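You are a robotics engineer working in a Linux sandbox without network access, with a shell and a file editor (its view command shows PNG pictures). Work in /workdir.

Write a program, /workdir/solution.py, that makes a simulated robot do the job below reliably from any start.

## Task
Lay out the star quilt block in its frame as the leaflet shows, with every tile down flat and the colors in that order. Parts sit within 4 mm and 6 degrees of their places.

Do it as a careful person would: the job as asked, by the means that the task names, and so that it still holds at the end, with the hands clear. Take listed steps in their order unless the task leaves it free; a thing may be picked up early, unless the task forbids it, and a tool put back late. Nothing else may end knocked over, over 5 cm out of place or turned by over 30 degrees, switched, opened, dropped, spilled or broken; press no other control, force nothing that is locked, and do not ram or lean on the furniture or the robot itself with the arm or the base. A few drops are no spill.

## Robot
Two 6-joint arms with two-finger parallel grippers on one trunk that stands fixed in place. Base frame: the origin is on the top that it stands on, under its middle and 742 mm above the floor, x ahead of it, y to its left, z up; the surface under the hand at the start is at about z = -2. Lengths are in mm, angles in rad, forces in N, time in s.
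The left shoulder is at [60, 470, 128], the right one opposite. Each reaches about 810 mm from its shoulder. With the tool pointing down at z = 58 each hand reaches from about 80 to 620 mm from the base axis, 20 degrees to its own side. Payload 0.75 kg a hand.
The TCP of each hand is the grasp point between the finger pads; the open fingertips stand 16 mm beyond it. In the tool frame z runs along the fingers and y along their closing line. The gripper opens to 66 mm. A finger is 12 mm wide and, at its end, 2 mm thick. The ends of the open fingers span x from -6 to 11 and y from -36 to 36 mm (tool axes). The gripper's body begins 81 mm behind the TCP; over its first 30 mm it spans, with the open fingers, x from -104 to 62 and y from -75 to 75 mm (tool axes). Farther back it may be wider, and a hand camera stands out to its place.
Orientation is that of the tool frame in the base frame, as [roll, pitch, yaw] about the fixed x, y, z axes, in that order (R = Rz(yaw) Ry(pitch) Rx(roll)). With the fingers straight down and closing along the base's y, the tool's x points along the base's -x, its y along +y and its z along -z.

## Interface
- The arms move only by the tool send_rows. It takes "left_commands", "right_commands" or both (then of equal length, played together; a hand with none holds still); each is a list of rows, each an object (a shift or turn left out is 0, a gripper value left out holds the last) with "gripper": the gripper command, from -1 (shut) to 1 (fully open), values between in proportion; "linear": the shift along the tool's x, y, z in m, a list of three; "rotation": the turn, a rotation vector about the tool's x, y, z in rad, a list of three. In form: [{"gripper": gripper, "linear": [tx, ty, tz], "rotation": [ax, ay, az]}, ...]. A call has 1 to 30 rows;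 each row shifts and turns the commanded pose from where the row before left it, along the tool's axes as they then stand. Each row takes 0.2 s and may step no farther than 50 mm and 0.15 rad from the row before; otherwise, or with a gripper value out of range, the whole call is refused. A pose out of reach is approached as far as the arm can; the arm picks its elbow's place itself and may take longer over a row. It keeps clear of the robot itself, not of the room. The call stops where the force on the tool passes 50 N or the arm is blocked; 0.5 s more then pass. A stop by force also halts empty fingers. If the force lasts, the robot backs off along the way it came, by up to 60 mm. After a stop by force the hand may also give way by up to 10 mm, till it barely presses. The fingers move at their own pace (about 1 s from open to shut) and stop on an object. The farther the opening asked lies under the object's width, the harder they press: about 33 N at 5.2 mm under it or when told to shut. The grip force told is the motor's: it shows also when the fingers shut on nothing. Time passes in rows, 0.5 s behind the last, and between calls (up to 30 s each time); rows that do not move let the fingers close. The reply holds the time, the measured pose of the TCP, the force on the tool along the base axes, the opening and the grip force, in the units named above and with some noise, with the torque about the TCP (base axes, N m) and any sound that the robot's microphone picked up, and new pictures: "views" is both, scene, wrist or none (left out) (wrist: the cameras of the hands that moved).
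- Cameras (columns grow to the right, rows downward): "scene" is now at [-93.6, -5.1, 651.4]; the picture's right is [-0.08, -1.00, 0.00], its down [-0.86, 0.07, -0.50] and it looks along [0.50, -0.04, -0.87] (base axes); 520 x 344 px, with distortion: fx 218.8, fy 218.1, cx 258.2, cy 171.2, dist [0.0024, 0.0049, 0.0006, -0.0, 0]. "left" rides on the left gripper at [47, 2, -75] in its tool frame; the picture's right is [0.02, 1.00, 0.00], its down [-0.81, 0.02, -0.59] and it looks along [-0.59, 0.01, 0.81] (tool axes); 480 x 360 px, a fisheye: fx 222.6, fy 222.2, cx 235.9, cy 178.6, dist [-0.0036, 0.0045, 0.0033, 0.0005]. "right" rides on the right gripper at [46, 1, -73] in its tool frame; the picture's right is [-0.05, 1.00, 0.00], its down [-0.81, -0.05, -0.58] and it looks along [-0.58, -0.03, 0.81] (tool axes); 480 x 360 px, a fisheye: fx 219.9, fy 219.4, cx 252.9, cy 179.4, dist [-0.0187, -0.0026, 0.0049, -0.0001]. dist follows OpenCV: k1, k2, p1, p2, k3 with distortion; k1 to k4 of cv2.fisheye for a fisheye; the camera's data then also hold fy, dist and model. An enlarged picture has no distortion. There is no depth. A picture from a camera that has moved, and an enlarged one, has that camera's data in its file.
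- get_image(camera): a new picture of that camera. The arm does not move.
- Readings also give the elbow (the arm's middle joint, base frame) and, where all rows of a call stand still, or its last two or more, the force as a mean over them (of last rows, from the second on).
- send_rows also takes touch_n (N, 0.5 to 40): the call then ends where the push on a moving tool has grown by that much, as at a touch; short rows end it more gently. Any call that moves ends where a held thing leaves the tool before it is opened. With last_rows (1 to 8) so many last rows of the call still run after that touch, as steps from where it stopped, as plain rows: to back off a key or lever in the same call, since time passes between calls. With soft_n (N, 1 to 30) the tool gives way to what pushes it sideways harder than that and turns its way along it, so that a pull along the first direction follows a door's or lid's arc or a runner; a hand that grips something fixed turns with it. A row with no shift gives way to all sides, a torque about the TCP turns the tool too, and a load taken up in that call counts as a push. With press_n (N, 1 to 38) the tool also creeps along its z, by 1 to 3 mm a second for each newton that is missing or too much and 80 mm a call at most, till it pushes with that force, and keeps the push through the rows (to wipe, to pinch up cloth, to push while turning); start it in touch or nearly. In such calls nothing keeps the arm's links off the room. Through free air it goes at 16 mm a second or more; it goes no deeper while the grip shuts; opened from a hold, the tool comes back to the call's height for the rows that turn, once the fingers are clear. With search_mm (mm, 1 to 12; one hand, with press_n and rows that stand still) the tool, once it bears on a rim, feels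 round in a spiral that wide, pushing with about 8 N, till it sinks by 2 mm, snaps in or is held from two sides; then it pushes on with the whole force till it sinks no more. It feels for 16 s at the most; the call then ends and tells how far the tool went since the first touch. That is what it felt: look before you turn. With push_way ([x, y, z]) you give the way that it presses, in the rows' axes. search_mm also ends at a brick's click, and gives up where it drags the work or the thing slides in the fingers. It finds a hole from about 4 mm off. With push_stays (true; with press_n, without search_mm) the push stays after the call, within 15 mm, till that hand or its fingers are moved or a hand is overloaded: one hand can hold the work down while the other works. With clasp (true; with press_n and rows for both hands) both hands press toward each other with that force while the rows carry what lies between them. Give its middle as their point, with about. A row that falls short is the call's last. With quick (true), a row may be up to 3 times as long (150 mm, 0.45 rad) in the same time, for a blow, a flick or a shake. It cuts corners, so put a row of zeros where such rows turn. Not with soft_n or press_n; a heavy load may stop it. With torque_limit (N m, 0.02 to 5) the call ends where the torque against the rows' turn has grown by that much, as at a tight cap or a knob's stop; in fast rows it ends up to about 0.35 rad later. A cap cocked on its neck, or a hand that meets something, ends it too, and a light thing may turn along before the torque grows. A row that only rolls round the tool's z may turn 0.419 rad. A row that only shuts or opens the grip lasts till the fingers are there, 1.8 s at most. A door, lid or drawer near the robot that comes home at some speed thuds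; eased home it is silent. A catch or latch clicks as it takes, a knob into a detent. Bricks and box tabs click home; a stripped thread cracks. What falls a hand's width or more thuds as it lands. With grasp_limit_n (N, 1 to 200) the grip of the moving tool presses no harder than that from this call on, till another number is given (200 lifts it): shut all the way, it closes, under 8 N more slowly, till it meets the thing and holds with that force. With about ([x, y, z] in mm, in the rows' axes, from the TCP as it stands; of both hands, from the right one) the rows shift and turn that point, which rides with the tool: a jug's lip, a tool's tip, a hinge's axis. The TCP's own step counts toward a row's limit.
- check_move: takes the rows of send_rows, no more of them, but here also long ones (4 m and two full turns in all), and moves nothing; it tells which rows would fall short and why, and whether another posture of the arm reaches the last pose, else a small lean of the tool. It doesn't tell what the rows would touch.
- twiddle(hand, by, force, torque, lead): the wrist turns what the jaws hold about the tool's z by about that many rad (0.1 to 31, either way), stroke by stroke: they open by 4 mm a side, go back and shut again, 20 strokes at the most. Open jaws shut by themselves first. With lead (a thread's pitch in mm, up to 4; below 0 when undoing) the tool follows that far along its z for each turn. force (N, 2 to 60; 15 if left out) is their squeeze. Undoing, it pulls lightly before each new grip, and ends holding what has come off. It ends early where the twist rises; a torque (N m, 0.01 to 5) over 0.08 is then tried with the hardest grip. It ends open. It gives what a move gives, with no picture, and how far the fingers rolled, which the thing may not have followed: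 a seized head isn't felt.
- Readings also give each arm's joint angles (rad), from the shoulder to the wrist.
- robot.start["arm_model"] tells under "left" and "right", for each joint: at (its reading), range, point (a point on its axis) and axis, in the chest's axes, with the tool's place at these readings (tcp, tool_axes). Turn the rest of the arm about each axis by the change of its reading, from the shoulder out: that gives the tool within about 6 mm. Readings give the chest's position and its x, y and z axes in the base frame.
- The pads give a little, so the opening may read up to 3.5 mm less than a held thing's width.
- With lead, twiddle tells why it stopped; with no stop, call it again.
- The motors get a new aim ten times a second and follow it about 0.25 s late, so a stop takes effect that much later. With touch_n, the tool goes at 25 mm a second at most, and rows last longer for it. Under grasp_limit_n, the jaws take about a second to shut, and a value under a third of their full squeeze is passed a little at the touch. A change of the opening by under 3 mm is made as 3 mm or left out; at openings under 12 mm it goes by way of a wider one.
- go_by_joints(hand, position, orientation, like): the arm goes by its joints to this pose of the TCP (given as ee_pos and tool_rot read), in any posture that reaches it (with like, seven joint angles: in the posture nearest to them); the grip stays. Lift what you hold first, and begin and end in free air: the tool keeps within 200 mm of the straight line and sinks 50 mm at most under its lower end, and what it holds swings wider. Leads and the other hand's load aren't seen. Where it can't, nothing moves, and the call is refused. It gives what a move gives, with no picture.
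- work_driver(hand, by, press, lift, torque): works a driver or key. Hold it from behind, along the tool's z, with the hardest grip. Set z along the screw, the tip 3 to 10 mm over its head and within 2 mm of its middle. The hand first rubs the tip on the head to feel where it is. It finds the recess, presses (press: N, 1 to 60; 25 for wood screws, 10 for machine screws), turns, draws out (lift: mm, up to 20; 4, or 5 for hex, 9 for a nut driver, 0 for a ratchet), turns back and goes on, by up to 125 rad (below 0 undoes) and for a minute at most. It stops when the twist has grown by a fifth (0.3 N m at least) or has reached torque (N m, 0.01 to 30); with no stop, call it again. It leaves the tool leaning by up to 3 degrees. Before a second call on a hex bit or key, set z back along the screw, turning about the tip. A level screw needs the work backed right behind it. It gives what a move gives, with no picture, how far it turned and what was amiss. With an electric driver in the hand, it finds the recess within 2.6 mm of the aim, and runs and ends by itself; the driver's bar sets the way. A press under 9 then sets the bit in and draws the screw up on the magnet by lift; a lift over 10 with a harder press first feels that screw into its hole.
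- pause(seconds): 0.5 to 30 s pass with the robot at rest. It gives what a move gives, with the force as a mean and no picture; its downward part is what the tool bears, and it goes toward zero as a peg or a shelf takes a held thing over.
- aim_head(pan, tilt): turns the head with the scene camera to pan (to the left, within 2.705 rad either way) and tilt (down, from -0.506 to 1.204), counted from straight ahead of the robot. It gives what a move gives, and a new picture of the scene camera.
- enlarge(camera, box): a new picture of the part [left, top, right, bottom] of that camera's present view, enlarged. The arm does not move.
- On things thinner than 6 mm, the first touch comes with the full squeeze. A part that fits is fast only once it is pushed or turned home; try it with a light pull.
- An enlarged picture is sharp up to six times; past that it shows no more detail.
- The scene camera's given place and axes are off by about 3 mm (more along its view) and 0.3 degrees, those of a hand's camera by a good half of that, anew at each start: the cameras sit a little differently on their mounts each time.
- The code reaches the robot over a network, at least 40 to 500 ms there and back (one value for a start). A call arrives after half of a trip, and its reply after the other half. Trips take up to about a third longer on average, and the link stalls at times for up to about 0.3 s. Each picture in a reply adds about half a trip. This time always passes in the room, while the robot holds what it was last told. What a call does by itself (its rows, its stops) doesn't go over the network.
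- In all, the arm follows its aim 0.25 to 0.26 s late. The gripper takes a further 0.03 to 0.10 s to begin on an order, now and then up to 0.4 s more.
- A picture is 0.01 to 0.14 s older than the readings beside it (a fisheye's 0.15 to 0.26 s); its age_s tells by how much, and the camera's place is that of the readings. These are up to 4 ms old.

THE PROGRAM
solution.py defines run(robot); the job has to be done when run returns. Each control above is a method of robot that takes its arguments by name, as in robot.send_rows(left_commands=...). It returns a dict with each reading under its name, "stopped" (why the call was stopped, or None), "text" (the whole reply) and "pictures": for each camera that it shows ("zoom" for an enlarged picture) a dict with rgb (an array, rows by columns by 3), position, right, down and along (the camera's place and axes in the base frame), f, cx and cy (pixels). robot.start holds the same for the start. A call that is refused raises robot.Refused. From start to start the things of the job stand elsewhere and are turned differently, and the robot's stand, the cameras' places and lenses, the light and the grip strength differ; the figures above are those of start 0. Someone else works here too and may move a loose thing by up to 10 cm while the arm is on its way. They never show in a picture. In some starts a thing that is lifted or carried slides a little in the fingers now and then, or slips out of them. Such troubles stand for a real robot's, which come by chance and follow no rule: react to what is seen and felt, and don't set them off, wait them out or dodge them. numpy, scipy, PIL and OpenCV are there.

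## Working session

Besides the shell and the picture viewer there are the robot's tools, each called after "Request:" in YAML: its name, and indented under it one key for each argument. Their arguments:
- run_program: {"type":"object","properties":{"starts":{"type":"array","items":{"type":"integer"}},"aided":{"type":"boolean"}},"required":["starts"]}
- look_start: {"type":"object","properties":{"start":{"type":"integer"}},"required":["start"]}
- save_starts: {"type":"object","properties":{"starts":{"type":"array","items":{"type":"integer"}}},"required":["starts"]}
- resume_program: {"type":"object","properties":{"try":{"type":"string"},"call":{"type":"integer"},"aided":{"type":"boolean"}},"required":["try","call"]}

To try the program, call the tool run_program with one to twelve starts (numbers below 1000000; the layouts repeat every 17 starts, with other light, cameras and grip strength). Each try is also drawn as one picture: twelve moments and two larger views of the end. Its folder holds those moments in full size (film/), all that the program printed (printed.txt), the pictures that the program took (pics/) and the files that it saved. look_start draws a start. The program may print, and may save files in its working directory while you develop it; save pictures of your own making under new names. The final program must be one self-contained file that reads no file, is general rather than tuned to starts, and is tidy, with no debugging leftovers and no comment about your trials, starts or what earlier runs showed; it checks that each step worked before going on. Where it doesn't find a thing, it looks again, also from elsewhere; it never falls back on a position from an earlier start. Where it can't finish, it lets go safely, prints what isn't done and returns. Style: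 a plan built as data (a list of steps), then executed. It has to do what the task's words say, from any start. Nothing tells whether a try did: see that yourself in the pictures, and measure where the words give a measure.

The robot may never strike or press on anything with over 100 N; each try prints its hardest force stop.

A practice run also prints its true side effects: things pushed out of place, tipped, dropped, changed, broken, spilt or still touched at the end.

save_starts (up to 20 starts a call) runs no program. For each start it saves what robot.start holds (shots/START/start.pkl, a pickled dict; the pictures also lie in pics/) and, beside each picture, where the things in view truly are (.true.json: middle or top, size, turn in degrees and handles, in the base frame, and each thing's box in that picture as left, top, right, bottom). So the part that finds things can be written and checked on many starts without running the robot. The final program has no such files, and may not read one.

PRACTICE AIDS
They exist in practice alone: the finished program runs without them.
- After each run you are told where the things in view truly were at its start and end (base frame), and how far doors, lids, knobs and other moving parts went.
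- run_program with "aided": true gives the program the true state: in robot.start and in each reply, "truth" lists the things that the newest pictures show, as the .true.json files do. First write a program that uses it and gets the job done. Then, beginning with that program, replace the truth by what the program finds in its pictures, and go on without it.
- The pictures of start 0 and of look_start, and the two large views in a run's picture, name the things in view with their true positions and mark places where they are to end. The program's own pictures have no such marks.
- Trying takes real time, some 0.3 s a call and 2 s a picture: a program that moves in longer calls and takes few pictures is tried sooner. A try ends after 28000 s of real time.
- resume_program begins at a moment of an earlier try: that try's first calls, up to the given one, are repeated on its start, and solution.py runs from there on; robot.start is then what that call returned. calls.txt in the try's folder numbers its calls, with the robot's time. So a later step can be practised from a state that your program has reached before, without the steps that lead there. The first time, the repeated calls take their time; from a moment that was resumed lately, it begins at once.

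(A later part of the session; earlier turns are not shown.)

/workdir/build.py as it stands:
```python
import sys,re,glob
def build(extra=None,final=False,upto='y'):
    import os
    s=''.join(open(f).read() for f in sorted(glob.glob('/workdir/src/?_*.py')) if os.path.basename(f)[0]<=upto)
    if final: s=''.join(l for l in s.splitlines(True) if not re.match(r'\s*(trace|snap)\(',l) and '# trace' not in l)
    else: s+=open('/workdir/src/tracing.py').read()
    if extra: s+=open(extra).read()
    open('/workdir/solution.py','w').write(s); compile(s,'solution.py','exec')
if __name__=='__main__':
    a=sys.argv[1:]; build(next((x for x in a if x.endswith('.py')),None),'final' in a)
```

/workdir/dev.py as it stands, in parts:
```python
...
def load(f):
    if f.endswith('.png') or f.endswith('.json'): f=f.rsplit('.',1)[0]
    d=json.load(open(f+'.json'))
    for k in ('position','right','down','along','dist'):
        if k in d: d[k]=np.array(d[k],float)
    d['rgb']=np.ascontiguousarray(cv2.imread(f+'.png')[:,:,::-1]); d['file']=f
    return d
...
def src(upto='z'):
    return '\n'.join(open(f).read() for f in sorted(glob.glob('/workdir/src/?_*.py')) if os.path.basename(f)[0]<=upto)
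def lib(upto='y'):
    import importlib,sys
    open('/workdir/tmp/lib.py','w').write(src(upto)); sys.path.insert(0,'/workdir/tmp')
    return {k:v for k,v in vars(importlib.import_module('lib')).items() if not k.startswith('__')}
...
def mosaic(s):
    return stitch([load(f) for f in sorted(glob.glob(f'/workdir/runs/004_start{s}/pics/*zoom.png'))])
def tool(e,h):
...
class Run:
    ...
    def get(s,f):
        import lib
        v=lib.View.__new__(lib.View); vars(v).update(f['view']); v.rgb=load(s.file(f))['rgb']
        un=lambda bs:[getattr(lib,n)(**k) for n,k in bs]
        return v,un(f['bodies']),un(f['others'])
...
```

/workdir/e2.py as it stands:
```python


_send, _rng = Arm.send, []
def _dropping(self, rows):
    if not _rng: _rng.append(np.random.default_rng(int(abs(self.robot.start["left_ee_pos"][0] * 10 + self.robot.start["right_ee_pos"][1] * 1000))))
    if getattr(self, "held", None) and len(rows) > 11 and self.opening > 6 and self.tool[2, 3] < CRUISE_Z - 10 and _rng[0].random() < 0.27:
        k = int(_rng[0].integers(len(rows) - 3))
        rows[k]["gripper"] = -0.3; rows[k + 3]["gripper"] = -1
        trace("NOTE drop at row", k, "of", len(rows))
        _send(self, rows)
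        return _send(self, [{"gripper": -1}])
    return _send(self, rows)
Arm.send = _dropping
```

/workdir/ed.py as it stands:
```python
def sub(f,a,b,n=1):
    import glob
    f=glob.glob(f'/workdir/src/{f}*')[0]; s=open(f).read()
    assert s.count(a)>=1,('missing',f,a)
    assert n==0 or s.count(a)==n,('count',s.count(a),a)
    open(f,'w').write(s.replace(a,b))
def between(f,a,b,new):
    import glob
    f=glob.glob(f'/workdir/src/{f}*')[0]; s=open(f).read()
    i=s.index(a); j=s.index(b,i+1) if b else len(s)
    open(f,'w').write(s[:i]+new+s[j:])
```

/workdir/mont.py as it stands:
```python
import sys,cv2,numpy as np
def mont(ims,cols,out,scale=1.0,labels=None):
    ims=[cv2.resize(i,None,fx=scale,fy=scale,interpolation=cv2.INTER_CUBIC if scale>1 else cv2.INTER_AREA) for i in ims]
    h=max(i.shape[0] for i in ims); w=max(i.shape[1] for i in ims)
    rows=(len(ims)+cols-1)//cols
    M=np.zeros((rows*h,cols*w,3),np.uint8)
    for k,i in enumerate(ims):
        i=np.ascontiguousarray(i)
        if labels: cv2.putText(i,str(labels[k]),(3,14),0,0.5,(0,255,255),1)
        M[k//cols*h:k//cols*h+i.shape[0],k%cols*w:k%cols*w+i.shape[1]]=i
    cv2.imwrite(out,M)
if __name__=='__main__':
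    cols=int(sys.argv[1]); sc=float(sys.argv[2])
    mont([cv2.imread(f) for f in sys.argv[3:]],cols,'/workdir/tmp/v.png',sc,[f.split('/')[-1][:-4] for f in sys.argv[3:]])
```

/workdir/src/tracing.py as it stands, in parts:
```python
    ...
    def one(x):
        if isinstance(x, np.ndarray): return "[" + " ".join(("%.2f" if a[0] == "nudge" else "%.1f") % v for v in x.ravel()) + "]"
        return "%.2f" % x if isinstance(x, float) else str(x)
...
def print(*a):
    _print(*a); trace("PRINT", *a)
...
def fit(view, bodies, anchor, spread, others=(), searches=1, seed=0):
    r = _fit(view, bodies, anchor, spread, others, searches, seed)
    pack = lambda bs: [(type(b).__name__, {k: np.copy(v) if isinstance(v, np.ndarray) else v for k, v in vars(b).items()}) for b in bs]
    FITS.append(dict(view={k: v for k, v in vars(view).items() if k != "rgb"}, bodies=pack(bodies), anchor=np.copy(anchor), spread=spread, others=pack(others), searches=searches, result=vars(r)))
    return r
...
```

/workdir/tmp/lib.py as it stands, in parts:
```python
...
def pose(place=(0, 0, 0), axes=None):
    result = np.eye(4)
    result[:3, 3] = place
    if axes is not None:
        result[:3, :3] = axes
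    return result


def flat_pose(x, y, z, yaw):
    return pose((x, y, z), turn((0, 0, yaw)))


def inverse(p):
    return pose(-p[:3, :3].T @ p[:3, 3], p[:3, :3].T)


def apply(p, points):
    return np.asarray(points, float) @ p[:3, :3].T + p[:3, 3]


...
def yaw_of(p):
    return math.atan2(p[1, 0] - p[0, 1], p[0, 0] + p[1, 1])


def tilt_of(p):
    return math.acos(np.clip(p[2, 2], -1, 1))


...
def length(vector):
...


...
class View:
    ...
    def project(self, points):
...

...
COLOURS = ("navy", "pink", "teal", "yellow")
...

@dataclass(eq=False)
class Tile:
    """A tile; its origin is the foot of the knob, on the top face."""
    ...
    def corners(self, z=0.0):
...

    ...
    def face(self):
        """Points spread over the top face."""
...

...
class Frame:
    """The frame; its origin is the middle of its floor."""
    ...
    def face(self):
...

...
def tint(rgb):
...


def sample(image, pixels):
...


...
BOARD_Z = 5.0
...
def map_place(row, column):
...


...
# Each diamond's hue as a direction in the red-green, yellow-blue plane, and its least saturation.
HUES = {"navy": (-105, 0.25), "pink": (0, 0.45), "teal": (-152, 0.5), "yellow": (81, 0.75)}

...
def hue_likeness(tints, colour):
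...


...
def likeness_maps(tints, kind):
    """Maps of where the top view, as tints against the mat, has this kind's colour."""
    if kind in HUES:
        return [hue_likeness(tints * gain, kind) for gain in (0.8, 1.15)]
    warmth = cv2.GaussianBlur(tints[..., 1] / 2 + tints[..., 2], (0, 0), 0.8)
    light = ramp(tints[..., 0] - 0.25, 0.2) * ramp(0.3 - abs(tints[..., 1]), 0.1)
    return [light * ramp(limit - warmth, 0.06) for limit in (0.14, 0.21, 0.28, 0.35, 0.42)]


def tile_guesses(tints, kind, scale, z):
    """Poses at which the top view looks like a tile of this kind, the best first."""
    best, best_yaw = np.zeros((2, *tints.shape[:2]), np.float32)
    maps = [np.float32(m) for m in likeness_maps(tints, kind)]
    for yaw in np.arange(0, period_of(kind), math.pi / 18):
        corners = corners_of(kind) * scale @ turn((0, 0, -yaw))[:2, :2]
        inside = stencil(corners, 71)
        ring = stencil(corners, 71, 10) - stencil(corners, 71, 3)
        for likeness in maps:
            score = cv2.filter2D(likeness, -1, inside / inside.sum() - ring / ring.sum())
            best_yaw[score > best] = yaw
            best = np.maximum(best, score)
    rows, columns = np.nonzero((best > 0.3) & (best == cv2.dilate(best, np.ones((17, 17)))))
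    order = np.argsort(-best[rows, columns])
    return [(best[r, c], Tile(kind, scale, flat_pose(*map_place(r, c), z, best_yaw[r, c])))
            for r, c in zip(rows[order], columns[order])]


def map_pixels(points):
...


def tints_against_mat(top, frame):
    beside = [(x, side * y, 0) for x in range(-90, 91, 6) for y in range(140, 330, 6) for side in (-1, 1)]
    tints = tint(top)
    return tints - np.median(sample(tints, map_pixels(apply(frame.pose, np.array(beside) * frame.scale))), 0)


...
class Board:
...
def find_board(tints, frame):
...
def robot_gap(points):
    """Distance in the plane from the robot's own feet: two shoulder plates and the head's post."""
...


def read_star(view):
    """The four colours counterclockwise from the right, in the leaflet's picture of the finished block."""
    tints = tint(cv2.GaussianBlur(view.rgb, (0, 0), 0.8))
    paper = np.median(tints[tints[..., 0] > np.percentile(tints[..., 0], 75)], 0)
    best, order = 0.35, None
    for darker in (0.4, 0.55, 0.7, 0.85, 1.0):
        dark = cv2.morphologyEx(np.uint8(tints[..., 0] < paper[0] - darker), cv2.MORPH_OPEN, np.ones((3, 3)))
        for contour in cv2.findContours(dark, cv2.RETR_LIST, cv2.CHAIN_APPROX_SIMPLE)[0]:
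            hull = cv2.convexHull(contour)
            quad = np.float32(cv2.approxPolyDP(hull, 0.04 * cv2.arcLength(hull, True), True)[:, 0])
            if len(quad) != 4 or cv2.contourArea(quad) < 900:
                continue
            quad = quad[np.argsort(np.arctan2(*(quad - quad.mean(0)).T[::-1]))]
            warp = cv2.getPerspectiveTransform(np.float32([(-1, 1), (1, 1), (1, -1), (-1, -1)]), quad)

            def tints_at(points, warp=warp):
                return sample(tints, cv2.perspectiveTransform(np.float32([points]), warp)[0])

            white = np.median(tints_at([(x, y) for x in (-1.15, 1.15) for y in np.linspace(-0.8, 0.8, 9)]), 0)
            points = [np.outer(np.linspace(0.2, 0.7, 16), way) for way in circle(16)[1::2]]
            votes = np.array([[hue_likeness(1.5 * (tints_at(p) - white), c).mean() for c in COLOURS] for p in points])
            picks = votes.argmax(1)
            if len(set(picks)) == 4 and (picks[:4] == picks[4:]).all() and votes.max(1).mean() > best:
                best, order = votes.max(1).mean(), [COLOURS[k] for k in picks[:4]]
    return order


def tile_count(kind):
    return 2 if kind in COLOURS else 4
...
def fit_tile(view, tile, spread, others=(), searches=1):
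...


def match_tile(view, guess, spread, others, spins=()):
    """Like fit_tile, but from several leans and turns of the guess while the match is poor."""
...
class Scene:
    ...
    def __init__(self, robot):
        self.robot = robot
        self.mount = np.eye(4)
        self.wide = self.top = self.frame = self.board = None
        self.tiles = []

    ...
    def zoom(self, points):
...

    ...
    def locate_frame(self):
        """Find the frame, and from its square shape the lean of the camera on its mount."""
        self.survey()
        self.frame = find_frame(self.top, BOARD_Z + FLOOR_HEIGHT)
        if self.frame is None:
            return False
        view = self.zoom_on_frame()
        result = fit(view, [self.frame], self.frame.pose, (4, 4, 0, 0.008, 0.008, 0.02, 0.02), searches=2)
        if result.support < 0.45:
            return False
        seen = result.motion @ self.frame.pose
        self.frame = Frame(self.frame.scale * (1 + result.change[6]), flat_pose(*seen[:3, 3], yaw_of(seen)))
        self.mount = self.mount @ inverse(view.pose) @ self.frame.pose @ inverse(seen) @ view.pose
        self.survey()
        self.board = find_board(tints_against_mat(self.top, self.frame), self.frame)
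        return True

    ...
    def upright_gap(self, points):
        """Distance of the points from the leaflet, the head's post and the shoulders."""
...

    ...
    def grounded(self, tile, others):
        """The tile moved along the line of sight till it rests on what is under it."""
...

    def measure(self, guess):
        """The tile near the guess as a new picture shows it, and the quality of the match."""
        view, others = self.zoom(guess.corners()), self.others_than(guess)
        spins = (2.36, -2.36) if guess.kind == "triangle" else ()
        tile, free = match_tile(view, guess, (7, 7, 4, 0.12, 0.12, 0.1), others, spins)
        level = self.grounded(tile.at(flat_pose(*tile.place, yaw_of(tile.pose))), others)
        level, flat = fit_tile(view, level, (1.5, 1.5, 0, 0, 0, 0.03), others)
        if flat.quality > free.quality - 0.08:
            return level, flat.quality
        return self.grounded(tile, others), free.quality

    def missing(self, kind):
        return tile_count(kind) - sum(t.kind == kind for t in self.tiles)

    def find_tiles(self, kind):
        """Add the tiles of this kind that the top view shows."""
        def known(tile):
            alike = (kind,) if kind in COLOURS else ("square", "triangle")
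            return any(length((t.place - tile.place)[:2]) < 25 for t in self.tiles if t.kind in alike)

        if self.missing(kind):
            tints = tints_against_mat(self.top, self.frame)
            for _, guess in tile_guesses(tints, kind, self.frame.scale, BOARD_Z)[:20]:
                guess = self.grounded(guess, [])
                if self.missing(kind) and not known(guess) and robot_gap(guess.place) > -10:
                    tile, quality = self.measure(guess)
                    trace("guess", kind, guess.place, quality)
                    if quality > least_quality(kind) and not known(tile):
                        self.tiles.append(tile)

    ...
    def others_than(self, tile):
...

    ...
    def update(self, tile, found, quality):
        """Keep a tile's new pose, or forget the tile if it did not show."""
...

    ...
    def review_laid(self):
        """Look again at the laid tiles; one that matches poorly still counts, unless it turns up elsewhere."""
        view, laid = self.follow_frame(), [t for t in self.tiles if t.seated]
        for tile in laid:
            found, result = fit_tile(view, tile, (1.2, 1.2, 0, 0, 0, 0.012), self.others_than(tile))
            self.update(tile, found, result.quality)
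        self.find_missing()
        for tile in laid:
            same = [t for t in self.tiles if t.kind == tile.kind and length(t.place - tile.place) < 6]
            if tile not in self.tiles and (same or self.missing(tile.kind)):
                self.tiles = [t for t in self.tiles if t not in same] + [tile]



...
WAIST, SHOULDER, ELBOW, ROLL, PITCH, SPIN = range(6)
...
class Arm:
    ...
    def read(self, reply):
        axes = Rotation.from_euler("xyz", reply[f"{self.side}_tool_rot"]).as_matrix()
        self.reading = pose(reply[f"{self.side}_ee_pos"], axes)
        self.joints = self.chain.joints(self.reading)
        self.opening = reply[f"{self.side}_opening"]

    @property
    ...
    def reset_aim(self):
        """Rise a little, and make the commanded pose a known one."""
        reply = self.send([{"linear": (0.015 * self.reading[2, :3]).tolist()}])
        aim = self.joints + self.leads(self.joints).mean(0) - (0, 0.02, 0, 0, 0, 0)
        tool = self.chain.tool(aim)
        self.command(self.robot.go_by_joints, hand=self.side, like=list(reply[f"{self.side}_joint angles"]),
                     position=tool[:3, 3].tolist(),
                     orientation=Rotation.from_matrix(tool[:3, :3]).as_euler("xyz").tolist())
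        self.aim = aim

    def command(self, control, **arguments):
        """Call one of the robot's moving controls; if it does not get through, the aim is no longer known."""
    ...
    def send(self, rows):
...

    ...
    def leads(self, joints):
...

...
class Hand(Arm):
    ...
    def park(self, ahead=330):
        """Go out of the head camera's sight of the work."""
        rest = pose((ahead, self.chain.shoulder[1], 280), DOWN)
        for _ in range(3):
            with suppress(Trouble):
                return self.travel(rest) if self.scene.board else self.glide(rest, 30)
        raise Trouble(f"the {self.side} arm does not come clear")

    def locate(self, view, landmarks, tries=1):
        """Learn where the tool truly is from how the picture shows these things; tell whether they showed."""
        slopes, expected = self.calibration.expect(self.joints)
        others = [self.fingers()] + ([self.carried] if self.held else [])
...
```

```bash
cd /workdir && export OMP_NUM_THREADS=1 && cat ed.py t9.py t36.py && ls runs | tr '\n' ' '
```

```text
def sub(f,a,b,n=1):
    import glob
    f=glob.glob(f'/workdir/src/{f}*')[0]; s=open(f).read()
    assert s.count(a)>=1,('missing',f,a)
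    assert n==0 or s.count(a)==n,('count',s.count(a),a)
    open(f,'w').write(s.replace(a,b))
def between(f,a,b,new):
    import glob
    f=glob.glob(f'/workdir/src/{f}*')[0]; s=open(f).read()
    i=s.index(a); j=s.index(b,i+1) if b else len(s)
    open(f,'w').write(s[:i]+new+s[j:])
from dev import *
import time
globals().update(lib())
import lib as B
import sys
for s in map(int,sys.argv[1:]):
    sup=[]; B.trace=lambda *a: sup.append(a[-1]); t0=time.time()
    S=Scene(FakeRobot(s)); S.aim(0,.95); ok=S.locate_frame(); order=S.read_leaflet()
    S.find_missing(); f=[not S.missing(k) for k in KINDS]; T=truth(s)
    C=np.array([t['centre'] for t in T]); P=np.array([apply(t.pose,np.array([0,4.3*(t.kind=='triangle'),5])*t.scale) for t in S.tiles]); j=length(P[:,None]-C).argmin(1)
    A=np.c_[P[:,:2],np.ones(len(P))]; res=C[j]-P; res-=A@np.linalg.lstsq(A,res,rcond=None)[0]
    sup=np.array(sup)
    print(s,ok,''.join(c[0] for c in order or []),all(f),abs(res).max(0),'tilt err %.1f'%max(abs(np.degrees(tilt_of(t.pose))-T[k]['tilt']) for t,k in zip(S.tiles,j)),np.sort(sup)[:len(sup)-13],'%.0fs'%(time.time()-t0))
    if s==11: S.robot=None; pickle.dump(S,open('tmp/scene11.pkl','wb'))
from dev import *
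globals().update(lib()); import lib as B
for s in (26,29):
    R=Run(f'019_start{s}'); F=R.frame
    print(F['scale'],F['pose'][:3,3])
    for t in R.tiles[:6]: 
        p=inverse(F['pose'])@t['pose']; print(t['kind'],t['seated'],p[:3,3]/F['scale'],np.degrees(yaw_of(p)).round(1),np.linalg.det(p[:3,:3]))
R=Run('019_start32'); print([l for l in R.lines if l.startswith('guess')][-4:])
ns=sorted({f['view']['number'] for f in R.fits if f['bodies'][0][1].get('kind')=='pink' and f['searches']==2})[-2:]
ims=[]
for n in ns:
    F=R.of(n); b=max(range(len(F)),key=lambda i:F[i]['result']['quality']); v,bb,o=R.get(F[0])
    ims+=[cv2.resize(draw(v,bb,o,1,col=(0,255,0),im=R.overlay(n,1,[b])),(520,400))]
show(ims,2)
002_start1 003_start0 004_start0 004_start1 004_start10 004_start11 004_start2 004_start3 004_start4 004_start5 004_start6 004_start7 004_start8 004_start9 005_start11 006_start11 007_start11 008_start11 009_start11 010_start11 011_start11 012_start11 013_start11 014_start11 015_start0 015_start11 016_start11 016_start12 016_start13 016_start14 017_start6 017_start8 018_start14 018_start15 018_start16 018_start17 018_start18 018_start19 018_start20 018_start21 018_start22 018_start23 018_start24 018_start25 019_start26 019_start27 019_start28 019_start29 019_start30 019_start31 019_start32 019_start33 
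```

```bash
cd /workdir && export OMP_NUM_THREADS=1 && cat > t38.py <<'E'
from dev import *
globals().update(lib()); import lib as B
# face tints of tiles against the board, and of the bare floor
for d in sorted(glob.glob('runs/018_*')+glob.glob('runs/019_*')+glob.glob('runs/017_*')+glob.glob('runs/016_*')):
    try: R=Run(os.path.basename(d))
    except Exception as e: continue
    FF=[f for f in R.fits if f['bodies'][0][0]=='Frame' and len(f['bodies'])==1 and not f['view']['fisheye']]
    if len(FF)<3: continue
    out=[]
    def at(v,P): return np.median(tint(sample(v.rgb.astype(np.float32),v.project(P))),0)
    v=R.get(dict(FF[0],others=[]))[0]; fr=Frame(**R.frame)
    side=apply(fr.pose,np.array([(x,s*131,-9.8) for x in range(-90,91,6) for s in (-1,1)])*fr.scale)
    fl=apply(fr.pose,np.array([(x,y,0) for x in range(-90,91,10) for y in range(-90,91,10)])*fr.scale)
    mat=at(v,side); T=tint(sample(v.rgb.astype(np.float32),v.project(fl)))-mat
    s='%s floor %s max %.2f'%(d[5:],np.median(T,0),np.percentile(length(T[:,1:]),95))
    v=R.get(dict(FF[-1],others=[]))[0]; mat2=at(v,side)
    for k in COLOURS:
        ts=[Tile(t['kind'],t['scale'],t['pose']) for t in R.tiles if t['kind']==k and t['seated']]
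        if ts:
            c=at(v,apply(ts[0].pose,ts[0].face()*ts[0].scale))-mat2
            s+=' %s %4.0f %.2f'%(k[0],np.degrees(np.arctan2(c[2],c[1])),length(c[1:]))
    print(s)
E
python3 t38.py
```

```text
018_start14 floor [1.   0.21 0.43] max 0.53 n -105 0.79 p   -2 0.81 t -155 1.19 y   79 1.29
018_start15 floor [0.94 0.23 0.42] max 0.54 n -107 0.75 p   -4 0.80 t -156 1.12 y   77 1.20
018_start16 floor [1.07 0.21 0.45] max 0.56 n -104 0.88 p   -3 0.91 t -154 1.44 y   81 1.74
018_start17 floor [1.04 0.17 0.38] max 0.47 n -103 0.77 p   -2 0.77 t -154 1.13 y   81 1.29
018_start18 floor [0.96 0.24 0.44] max 0.57 n -103 0.91 p   -3 0.92 t -153 1.45 y   82 1.78
018_start19 floor [0.96 0.16 0.37] max 0.47 n -100 0.84 p   -0 0.88 t -152 1.37 y   83 1.70
018_start20 floor [0.95 0.18 0.47] max 0.56 n -102 0.77 p   -1 0.79 t -153 1.12 y   80 1.29
018_start21 floor [1.02 0.21 0.41] max 0.52 n -103 0.84 p   -5 0.86 t -154 1.30 y   81 1.53
018_start22 floor [0.81 0.19 0.47] max 0.58 n -104 0.73 p   -1 0.75 t -154 1.01 y   79 1.16
018_start23 floor [0.74 0.11 0.33] max 0.40 n -105 0.90 p   -4 0.84 t -153 1.37 y   82 1.47
018_start24 floor [0.97 0.15 0.44] max 0.53 n  -98 0.76 p    3 0.76 t -151 1.12 y   83 1.34
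018_start25 floor [0.78 0.19 0.48] max 0.59 n -105 0.87 p   -5 0.90 t -154 1.38 y   80 1.55
019_start26 floor [0.85 0.2  0.57] max 0.69 n  -91 0.57 p    3 0.79
019_start27 floor [1.06 0.19 0.43] max 0.53 n -102 0.78 p   -3 0.79 t -154 1.14 y   80 1.29
019_start28 floor [1.01 0.2  0.44] max 0.55 n  -98 0.71 p    5 0.71 t -149 1.01 y   83 1.25
019_start29 floor [0.9  0.2  0.52] max 0.63 p    2 0.78 t   74 0.43
019_start30 floor [0.77 0.09 0.34] max 0.41 n  -98 0.76 p    4 0.71 t -148 1.13 y   87 1.27
019_start32 floor [0.86 0.18 0.42] max 0.52 n -107 0.81 p   -3 0.83
019_start33 floor [1.06 0.19 0.43] max 0.53 n -110 0.86 p   -7 0.86 t -157 1.31 y   78 1.34
```

```bash
cd /workdir && export OMP_NUM_THREADS=1 && cat > tmp/p.py <<'E'
import sys; sys.path.insert(0,'/workdir')
from ed import *
sub('a_', '''def inverse(p):
    return pose(-p[:3, :3].T @ p[:3, 3], p[:3, :3].T)
''','''def inverse(p):
    return np.linalg.inv(p)
''')
sub('d_','"yellow": (81, 0.75)}','"yellow": (81, 1.0)}')
sub('d_','hue_likeness(1.5 * (tints_at(p) - white), c)','hue_likeness(2 * (tints_at(p) - white), c)')
between('d_','def tints_against_mat','@dataclass\nclass Board','''def board_tint(top, frame):
    """The tint of the grey board beside the frame, against which colours are judged."""
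    beside = [(x, side * y, 0) for x in range(-90, 91, 6) for y in range(140, 330, 6) for side in (-1, 1)]
    return np.median(tint(sample(top, map_pixels(apply(frame.pose, np.array(beside) * frame.scale)))), 0)


''')
sub('d_','"""Maps of where the top view, as tints against the mat, has this kind\'s colour."""','"""Maps of where a picture, as tints against the board, has this kind\'s colour."""')
sub('d_','self.wide = self.top = self.frame = self.board = None','self.wide = self.top = self.grey = self.frame = self.board = None')
sub('d_','''        self.board = find_board(tints_against_mat(self.top, self.frame), self.frame)
''','''        self.grey = board_tint(self.top, self.frame)
        self.board = find_board(tint(self.top) - self.grey, self.frame)
''')
between('d_','    def measure(self, guess):','    def missing','''    def coloured(self, view, tile):
        """1 where at least half of the tile's face has its kind's colour in the picture, else less."""
        tints = tint(sample(view.rgb, view.project(apply(tile.pose, tile.face() * tile.scale))[None])) - self.grey
        return min(1.0, 2 * np.mean(likeness_maps(tints, tile.kind), (1, 2)).max())

    def measure(self, guess):
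        """The tile near the guess as a new picture shows it, and the quality of the match."""
        view, others = self.zoom(guess.corners()), self.others_than(guess)
        spins = (2.36, -2.36) if guess.kind == "triangle" else ()
        tile, free = match_tile(view, guess, (7, 7, 4, 0.12, 0.12, 0.1), others, spins)
        level = self.grounded(tile.at(flat_pose(*tile.place, yaw_of(tile.pose))), others)
        level, flat = fit_tile(view, level, (1.5, 1.5, 0, 0, 0, 0.03), others)
        tile, result = (level, flat) if flat.quality > free.quality - 0.08 else (self.grounded(tile, others), free)
        return tile, result.quality * self.coloured(view, tile)

''')
sub('d_','''            tints = tints_against_mat(self.top, self.frame)
            for _, guess in tile_guesses(tints, kind, self.frame.scale, BOARD_Z)[:20]:
                guess = self.grounded(guess, [])
                if self.missing(kind) and not known(guess) and robot_gap(guess.place) > -10:
''','''            for guess in tile_guesses(tint(self.top) - self.grey, kind, self.frame.scale, BOARD_Z)[:20]:
                guess = self.grounded(guess, [])
                in_the_open = min(robot_gap(guess.place), self.upright_gap(guess.place)) > -10
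                if self.missing(kind) and in_the_open and not known(guess):
''')
sub('d_','''    return [(best[r, c], Tile(kind, scale, flat_pose(*map_place(r, c), z, best_yaw[r, c])))
''','''    return [Tile(kind, scale, flat_pose(*map_place(r, c), z, best_yaw[r, c]))
''')
sub('d_','''            self.update(tile, found, result.quality)
''','''            self.update(tile, found, result.quality * self.coloured(view, found))
''')
sub('d_','''            same = [t for t in self.tiles if t.kind == tile.kind and length(t.place - tile.place) < 6]
''','''            same = [t for t in self.tiles
                    if t.kind == tile.kind and length(t.place - tile.place) < 6 and tilt_of(t.pose) < 0.06]
''')
sub('f_','''        self.opening = reply[f"{self.side}_opening"]
''','''        self.posture = list(reply[f"{self.side}_joint angles"])
        self.opening = reply[f"{self.side}_opening"]
''')
between('f_','        reply = self.send([{"linear": (0.015','        self.aim = aim\n','''        with suppress(Trouble):
            self.send([{"linear": (0.015 * self.reading[2, :3]).tolist()}])
        aim = self.joints + self.leads(self.joints).mean(0) - (0, 0.02, 0, 0, 0, 0)
        tool = self.chain.tool(aim)
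        self.command(self.robot.go_by_joints, hand=self.side, like=self.posture, position=tool[:3, 3].tolist(),
                     orientation=Rotation.from_matrix(tool[:3, :3]).as_euler("xyz").tolist())
''')
E
python3 tmp/p.py && python3 build.py && python3 t9.py 0 1 2 3 4 5 6 7 8 9 10 11; grep -n "joint angles" runs/019_start31/* 2>/dev/null | head; python3 - <<'E'
import pickle
d=pickle.load(open('/workdir/runs/019_start31/log.pkl','rb'))
for c in d['calls'][:12]: print(c['name'],[k for k in c if 'joint' in k],c.get('right_ee_pos'),c.get('right_joint angles'))
s=pickle.load(open('/workdir/shots/0/start.pkl','rb')); print(type(s['left_joint angles']),type(s['left_joint angles'][0]))
E
```

```text
0 True npty True [0.36 0.54 0.32] tilt err 0.2 [0.53 0.73 0.76] 13s
1 True npty True [0.93 0.52 1.99] tilt err 4.9 [0.75 0.75 0.8 ] 13s
2 True npty True [0.63 0.69 0.24] tilt err 0.3 [0.25 0.56 0.79 0.79] 14s
3 True npty True [1.06 0.56 0.48] tilt err 0.4 [0.25 0.67 0.77 0.8 ] 13s
4 True npty True [0.56 0.75 0.94] tilt err 0.9 [0.11 0.77 0.81 0.81] 12s
5 True npty True [0.76 0.58 0.45] tilt err 0.1 [0.78 0.8  0.81] 13s
6 True npty True [0.6  0.57 0.5 ] tilt err 0.2 [0.82 0.83 0.83] 12s
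7 True npty True [0.43 0.58 0.42] tilt err 0.9 [0.74 0.74 0.75] 14s
8 True npty True [0.55 0.48 0.54] tilt err 0.1 [0.12 0.14 0.78 0.81 0.82] 13s
9 True npty True [1.4  0.78 1.09] tilt err 1.4 [0.2  0.48 0.65 0.73 0.77] 14s
10 True npty True [0.42 1.   0.35] tilt err 0.9 [0.15 0.77 0.79 0.81] 15s
11 True npty True [0.47 0.39 0.36] tilt err 0.4 [0.14 0.74 0.79 0.8 ] 12s
runs/019_start31/solution.py:1128:        self.command(self.robot.go_by_joints, hand=self.side, like=list(reply[f"{self.side}_joint angles"]),
runs/019_start31/trace.txt:11:left_joint angles: [0.002, -0.281, 0.0, 1.696, 0.003, 1.724, 0.0]
runs/019_start31/trace.txt:23:left_joint angles: [0.002, -0.281, 0.0, 1.696, 0.003, 1.724, 0.0]
runs/019_start31/trace.txt:35:left_joint angles: [0.002, -0.281, 0.0, 1.696, 0.003, 1.724, 0.0]
runs/019_start31/trace.txt:49:left_joint angles: [-0.002, -0.281, 0.0, 1.693, 0.002, 1.73, -0.002]
runs/019_start31/trace.txt:61:left_joint angles: [-0.002, -0.281, 0.0, 1.693, 0.002, 1.73, -0.002]
runs/019_start31/trace.txt:73:left_joint angles: [-0.002, -0.281, 0.0, 1.693, 0.002, 1.73, -0.002]
send_rows ['left_joint angles', 'right_joint angles', "left joints allow a turn about the tool's z of"] [349.3, -26.4, 214.2] [0.993, 0.86, 0.0, 0.243, 0.002, 2.061, 0.983]
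go_by_joints ['left_joint angles', 'right_joint angles'] [349.3, -26.4, 214.3] [0.993, 0.86, 0.0, 0.243, 0.002, 2.061, 0.983]
send_rows ['left_joint angles', 'right_joint angles', "left joints allow a turn about the tool's z of"] [349.3, -26.3, 214.4] [0.993, 0.862, 0.0, 0.239, 0.002, 2.063, 0.983]
send_rows ['left_joint angles', 'right_joint angles', "right joints allow a turn about the tool's z of"] [348.8, -27.0, 216.1] [0.993, 0.864, 0.0, 0.227, 0.002, 2.072, 0.983]
send_rows ['left_joint angles', 'right_joint angles', "right joints allow a turn about the tool's z of"] [348.4, -27.7, 218.3] [0.993, 0.866, 0.0, 0.218, 0.002, 2.079, 0.983]
send_rows ['left_joint angles', 'right_joint angles', "right joints allow a turn about the tool's z of"] [348.2, -28.1, 219.0] [0.993, 0.864, 0.0, 0.216, 0.002, 2.082, 0.983]
pause ['left_joint angles', 'right_joint angles'] [348.2, -28.1, 219.0] [0.993, 0.864, 0.0, 0.216, 0.002, 2.082, 0.983]
send_rows ['left_joint angles', 'right_joint angles', "left joints allow a turn about the tool's z of"] [348.2, -28.1, 219.0] [0.993, 0.864, 0.0, 0.216, 0.002, 2.082, 0.983]
pause ['left_joint angles', 'right_joint angles'] [348.2, -28.1, 219.0] [0.993, 0.864, 0.0, 0.216, 0.002, 2.082, 0.983]
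send_rows ['left_joint angles', 'right_joint angles', "right joints allow a turn about the tool's z of"] [347.9, -28.5, 219.1] [0.993, 0.866, 0.0, 0.215, 0.002, 2.086, 0.983]
send_rows ['left_joint angles', 'right_joint angles', "right joints allow a turn about the tool's z of"] [347.2, -29.6, 219.2] [0.993, 0.866, 0.0, 0.216, 0.002, 2.091, 0.983]
send_rows ['left_joint angles', 'right_joint angles', "right joints allow a turn about the tool's z of"] [347.0, -30.0, 219.2] [0.993, 0.866, 0.0, 0.215, 0.002, 2.093, 0.983]
<class 'list'> <class 'float'>
```

```bash
cd /workdir && export OMP_NUM_THREADS=1 && cat > tmp/p.py <<'E'
import sys; sys.path.insert(0,'/workdir')
from ed import *
sub('f_','''        tool = self.chain.tool(aim)
        self.command(''','''        aim += max(0.25 - aim[ELBOW], 0) * np.array((0, -0.5, 1, 0, -0.5, 0))
        tool = self.chain.tool(aim)
        self.command(''')
sub('f_','"""Rise a little, and make the commanded pose a known one."""','"""Rise a little, bend an elbow that is straight, and make the commanded pose a known one."""')
E
python3 tmp/p.py; cat > t39.py <<'E'
from dev import *
s=src('y').replace("    return order\n\n\ndef tile_count","    return order, best\n\n\ndef tile_count")
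for g,y in ((1.5,.75),(2,1.0)):
    ns={'__name__':'__main__'}; exec(s.replace('hue_likeness(2 * (','hue_likeness(%g * ('%g).replace('(81, 1.0)','(81, %g)'%y),ns)
    out=[]
    for d in sorted(glob.glob('runs/01[6789]_*')):
        fs=sorted(glob.glob(d+'/pics/*zoom.png'))
        if len(fs)<14: continue
        o,b=ns['read_star'](ns['View'](load(fs[13])))
        out.append('%s:%s %.2f'%(d[14:],''.join(c[0] for c in o or []),b))
    print(out)
E
python3 t39.py
```

```text
['11:npty 0.89', '12:npty 0.88', '13:npty 0.90', '14:npty 0.89', '14:npty 0.88', '15:npty 0.88', '16:npty 0.87', '17:npty 0.87', '18:npty 0.90', '19:npty 0.89', '20:npty 0.86', '21:npty 0.89', '22:npty 0.87', '23:npty 0.88', '24:npty 0.87', '25:npty 0.89', '26:npty 0.87', '27:npty 0.88', '28:npty 0.88', '29:npty 0.86', '30:npty 0.83', '32:npty 0.88', '33:npty 0.86']
['11:npty 0.91', '12:npty 0.88', '13:npty 0.91', '14:npty 0.90', '14:npty 0.88', '15:npty 0.88', '16:npty 0.87', '17:npty 0.87', '18:npty 0.90', '19:npty 0.90', '20:npty 0.87', '21:npty 0.90', '22:npty 0.88', '23:npty 0.89', '24:npty 0.87', '25:npty 0.90', '26:npty 0.87', '27:npty 0.89', '28:npty 0.89', '29:npty 0.87', '30:npty 0.83', '32:npty 0.89', '33:npty 0.88']
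```

```bash
cd /workdir && python3 build.py e2.py && tail -5 solution.py
```

```text
        trace("NOTE drop at row", k, "of", len(rows))
        _send(self, rows)
        return _send(self, [{"gripper": -1}])
    return _send(self, rows)
Arm.send = _dropping
```

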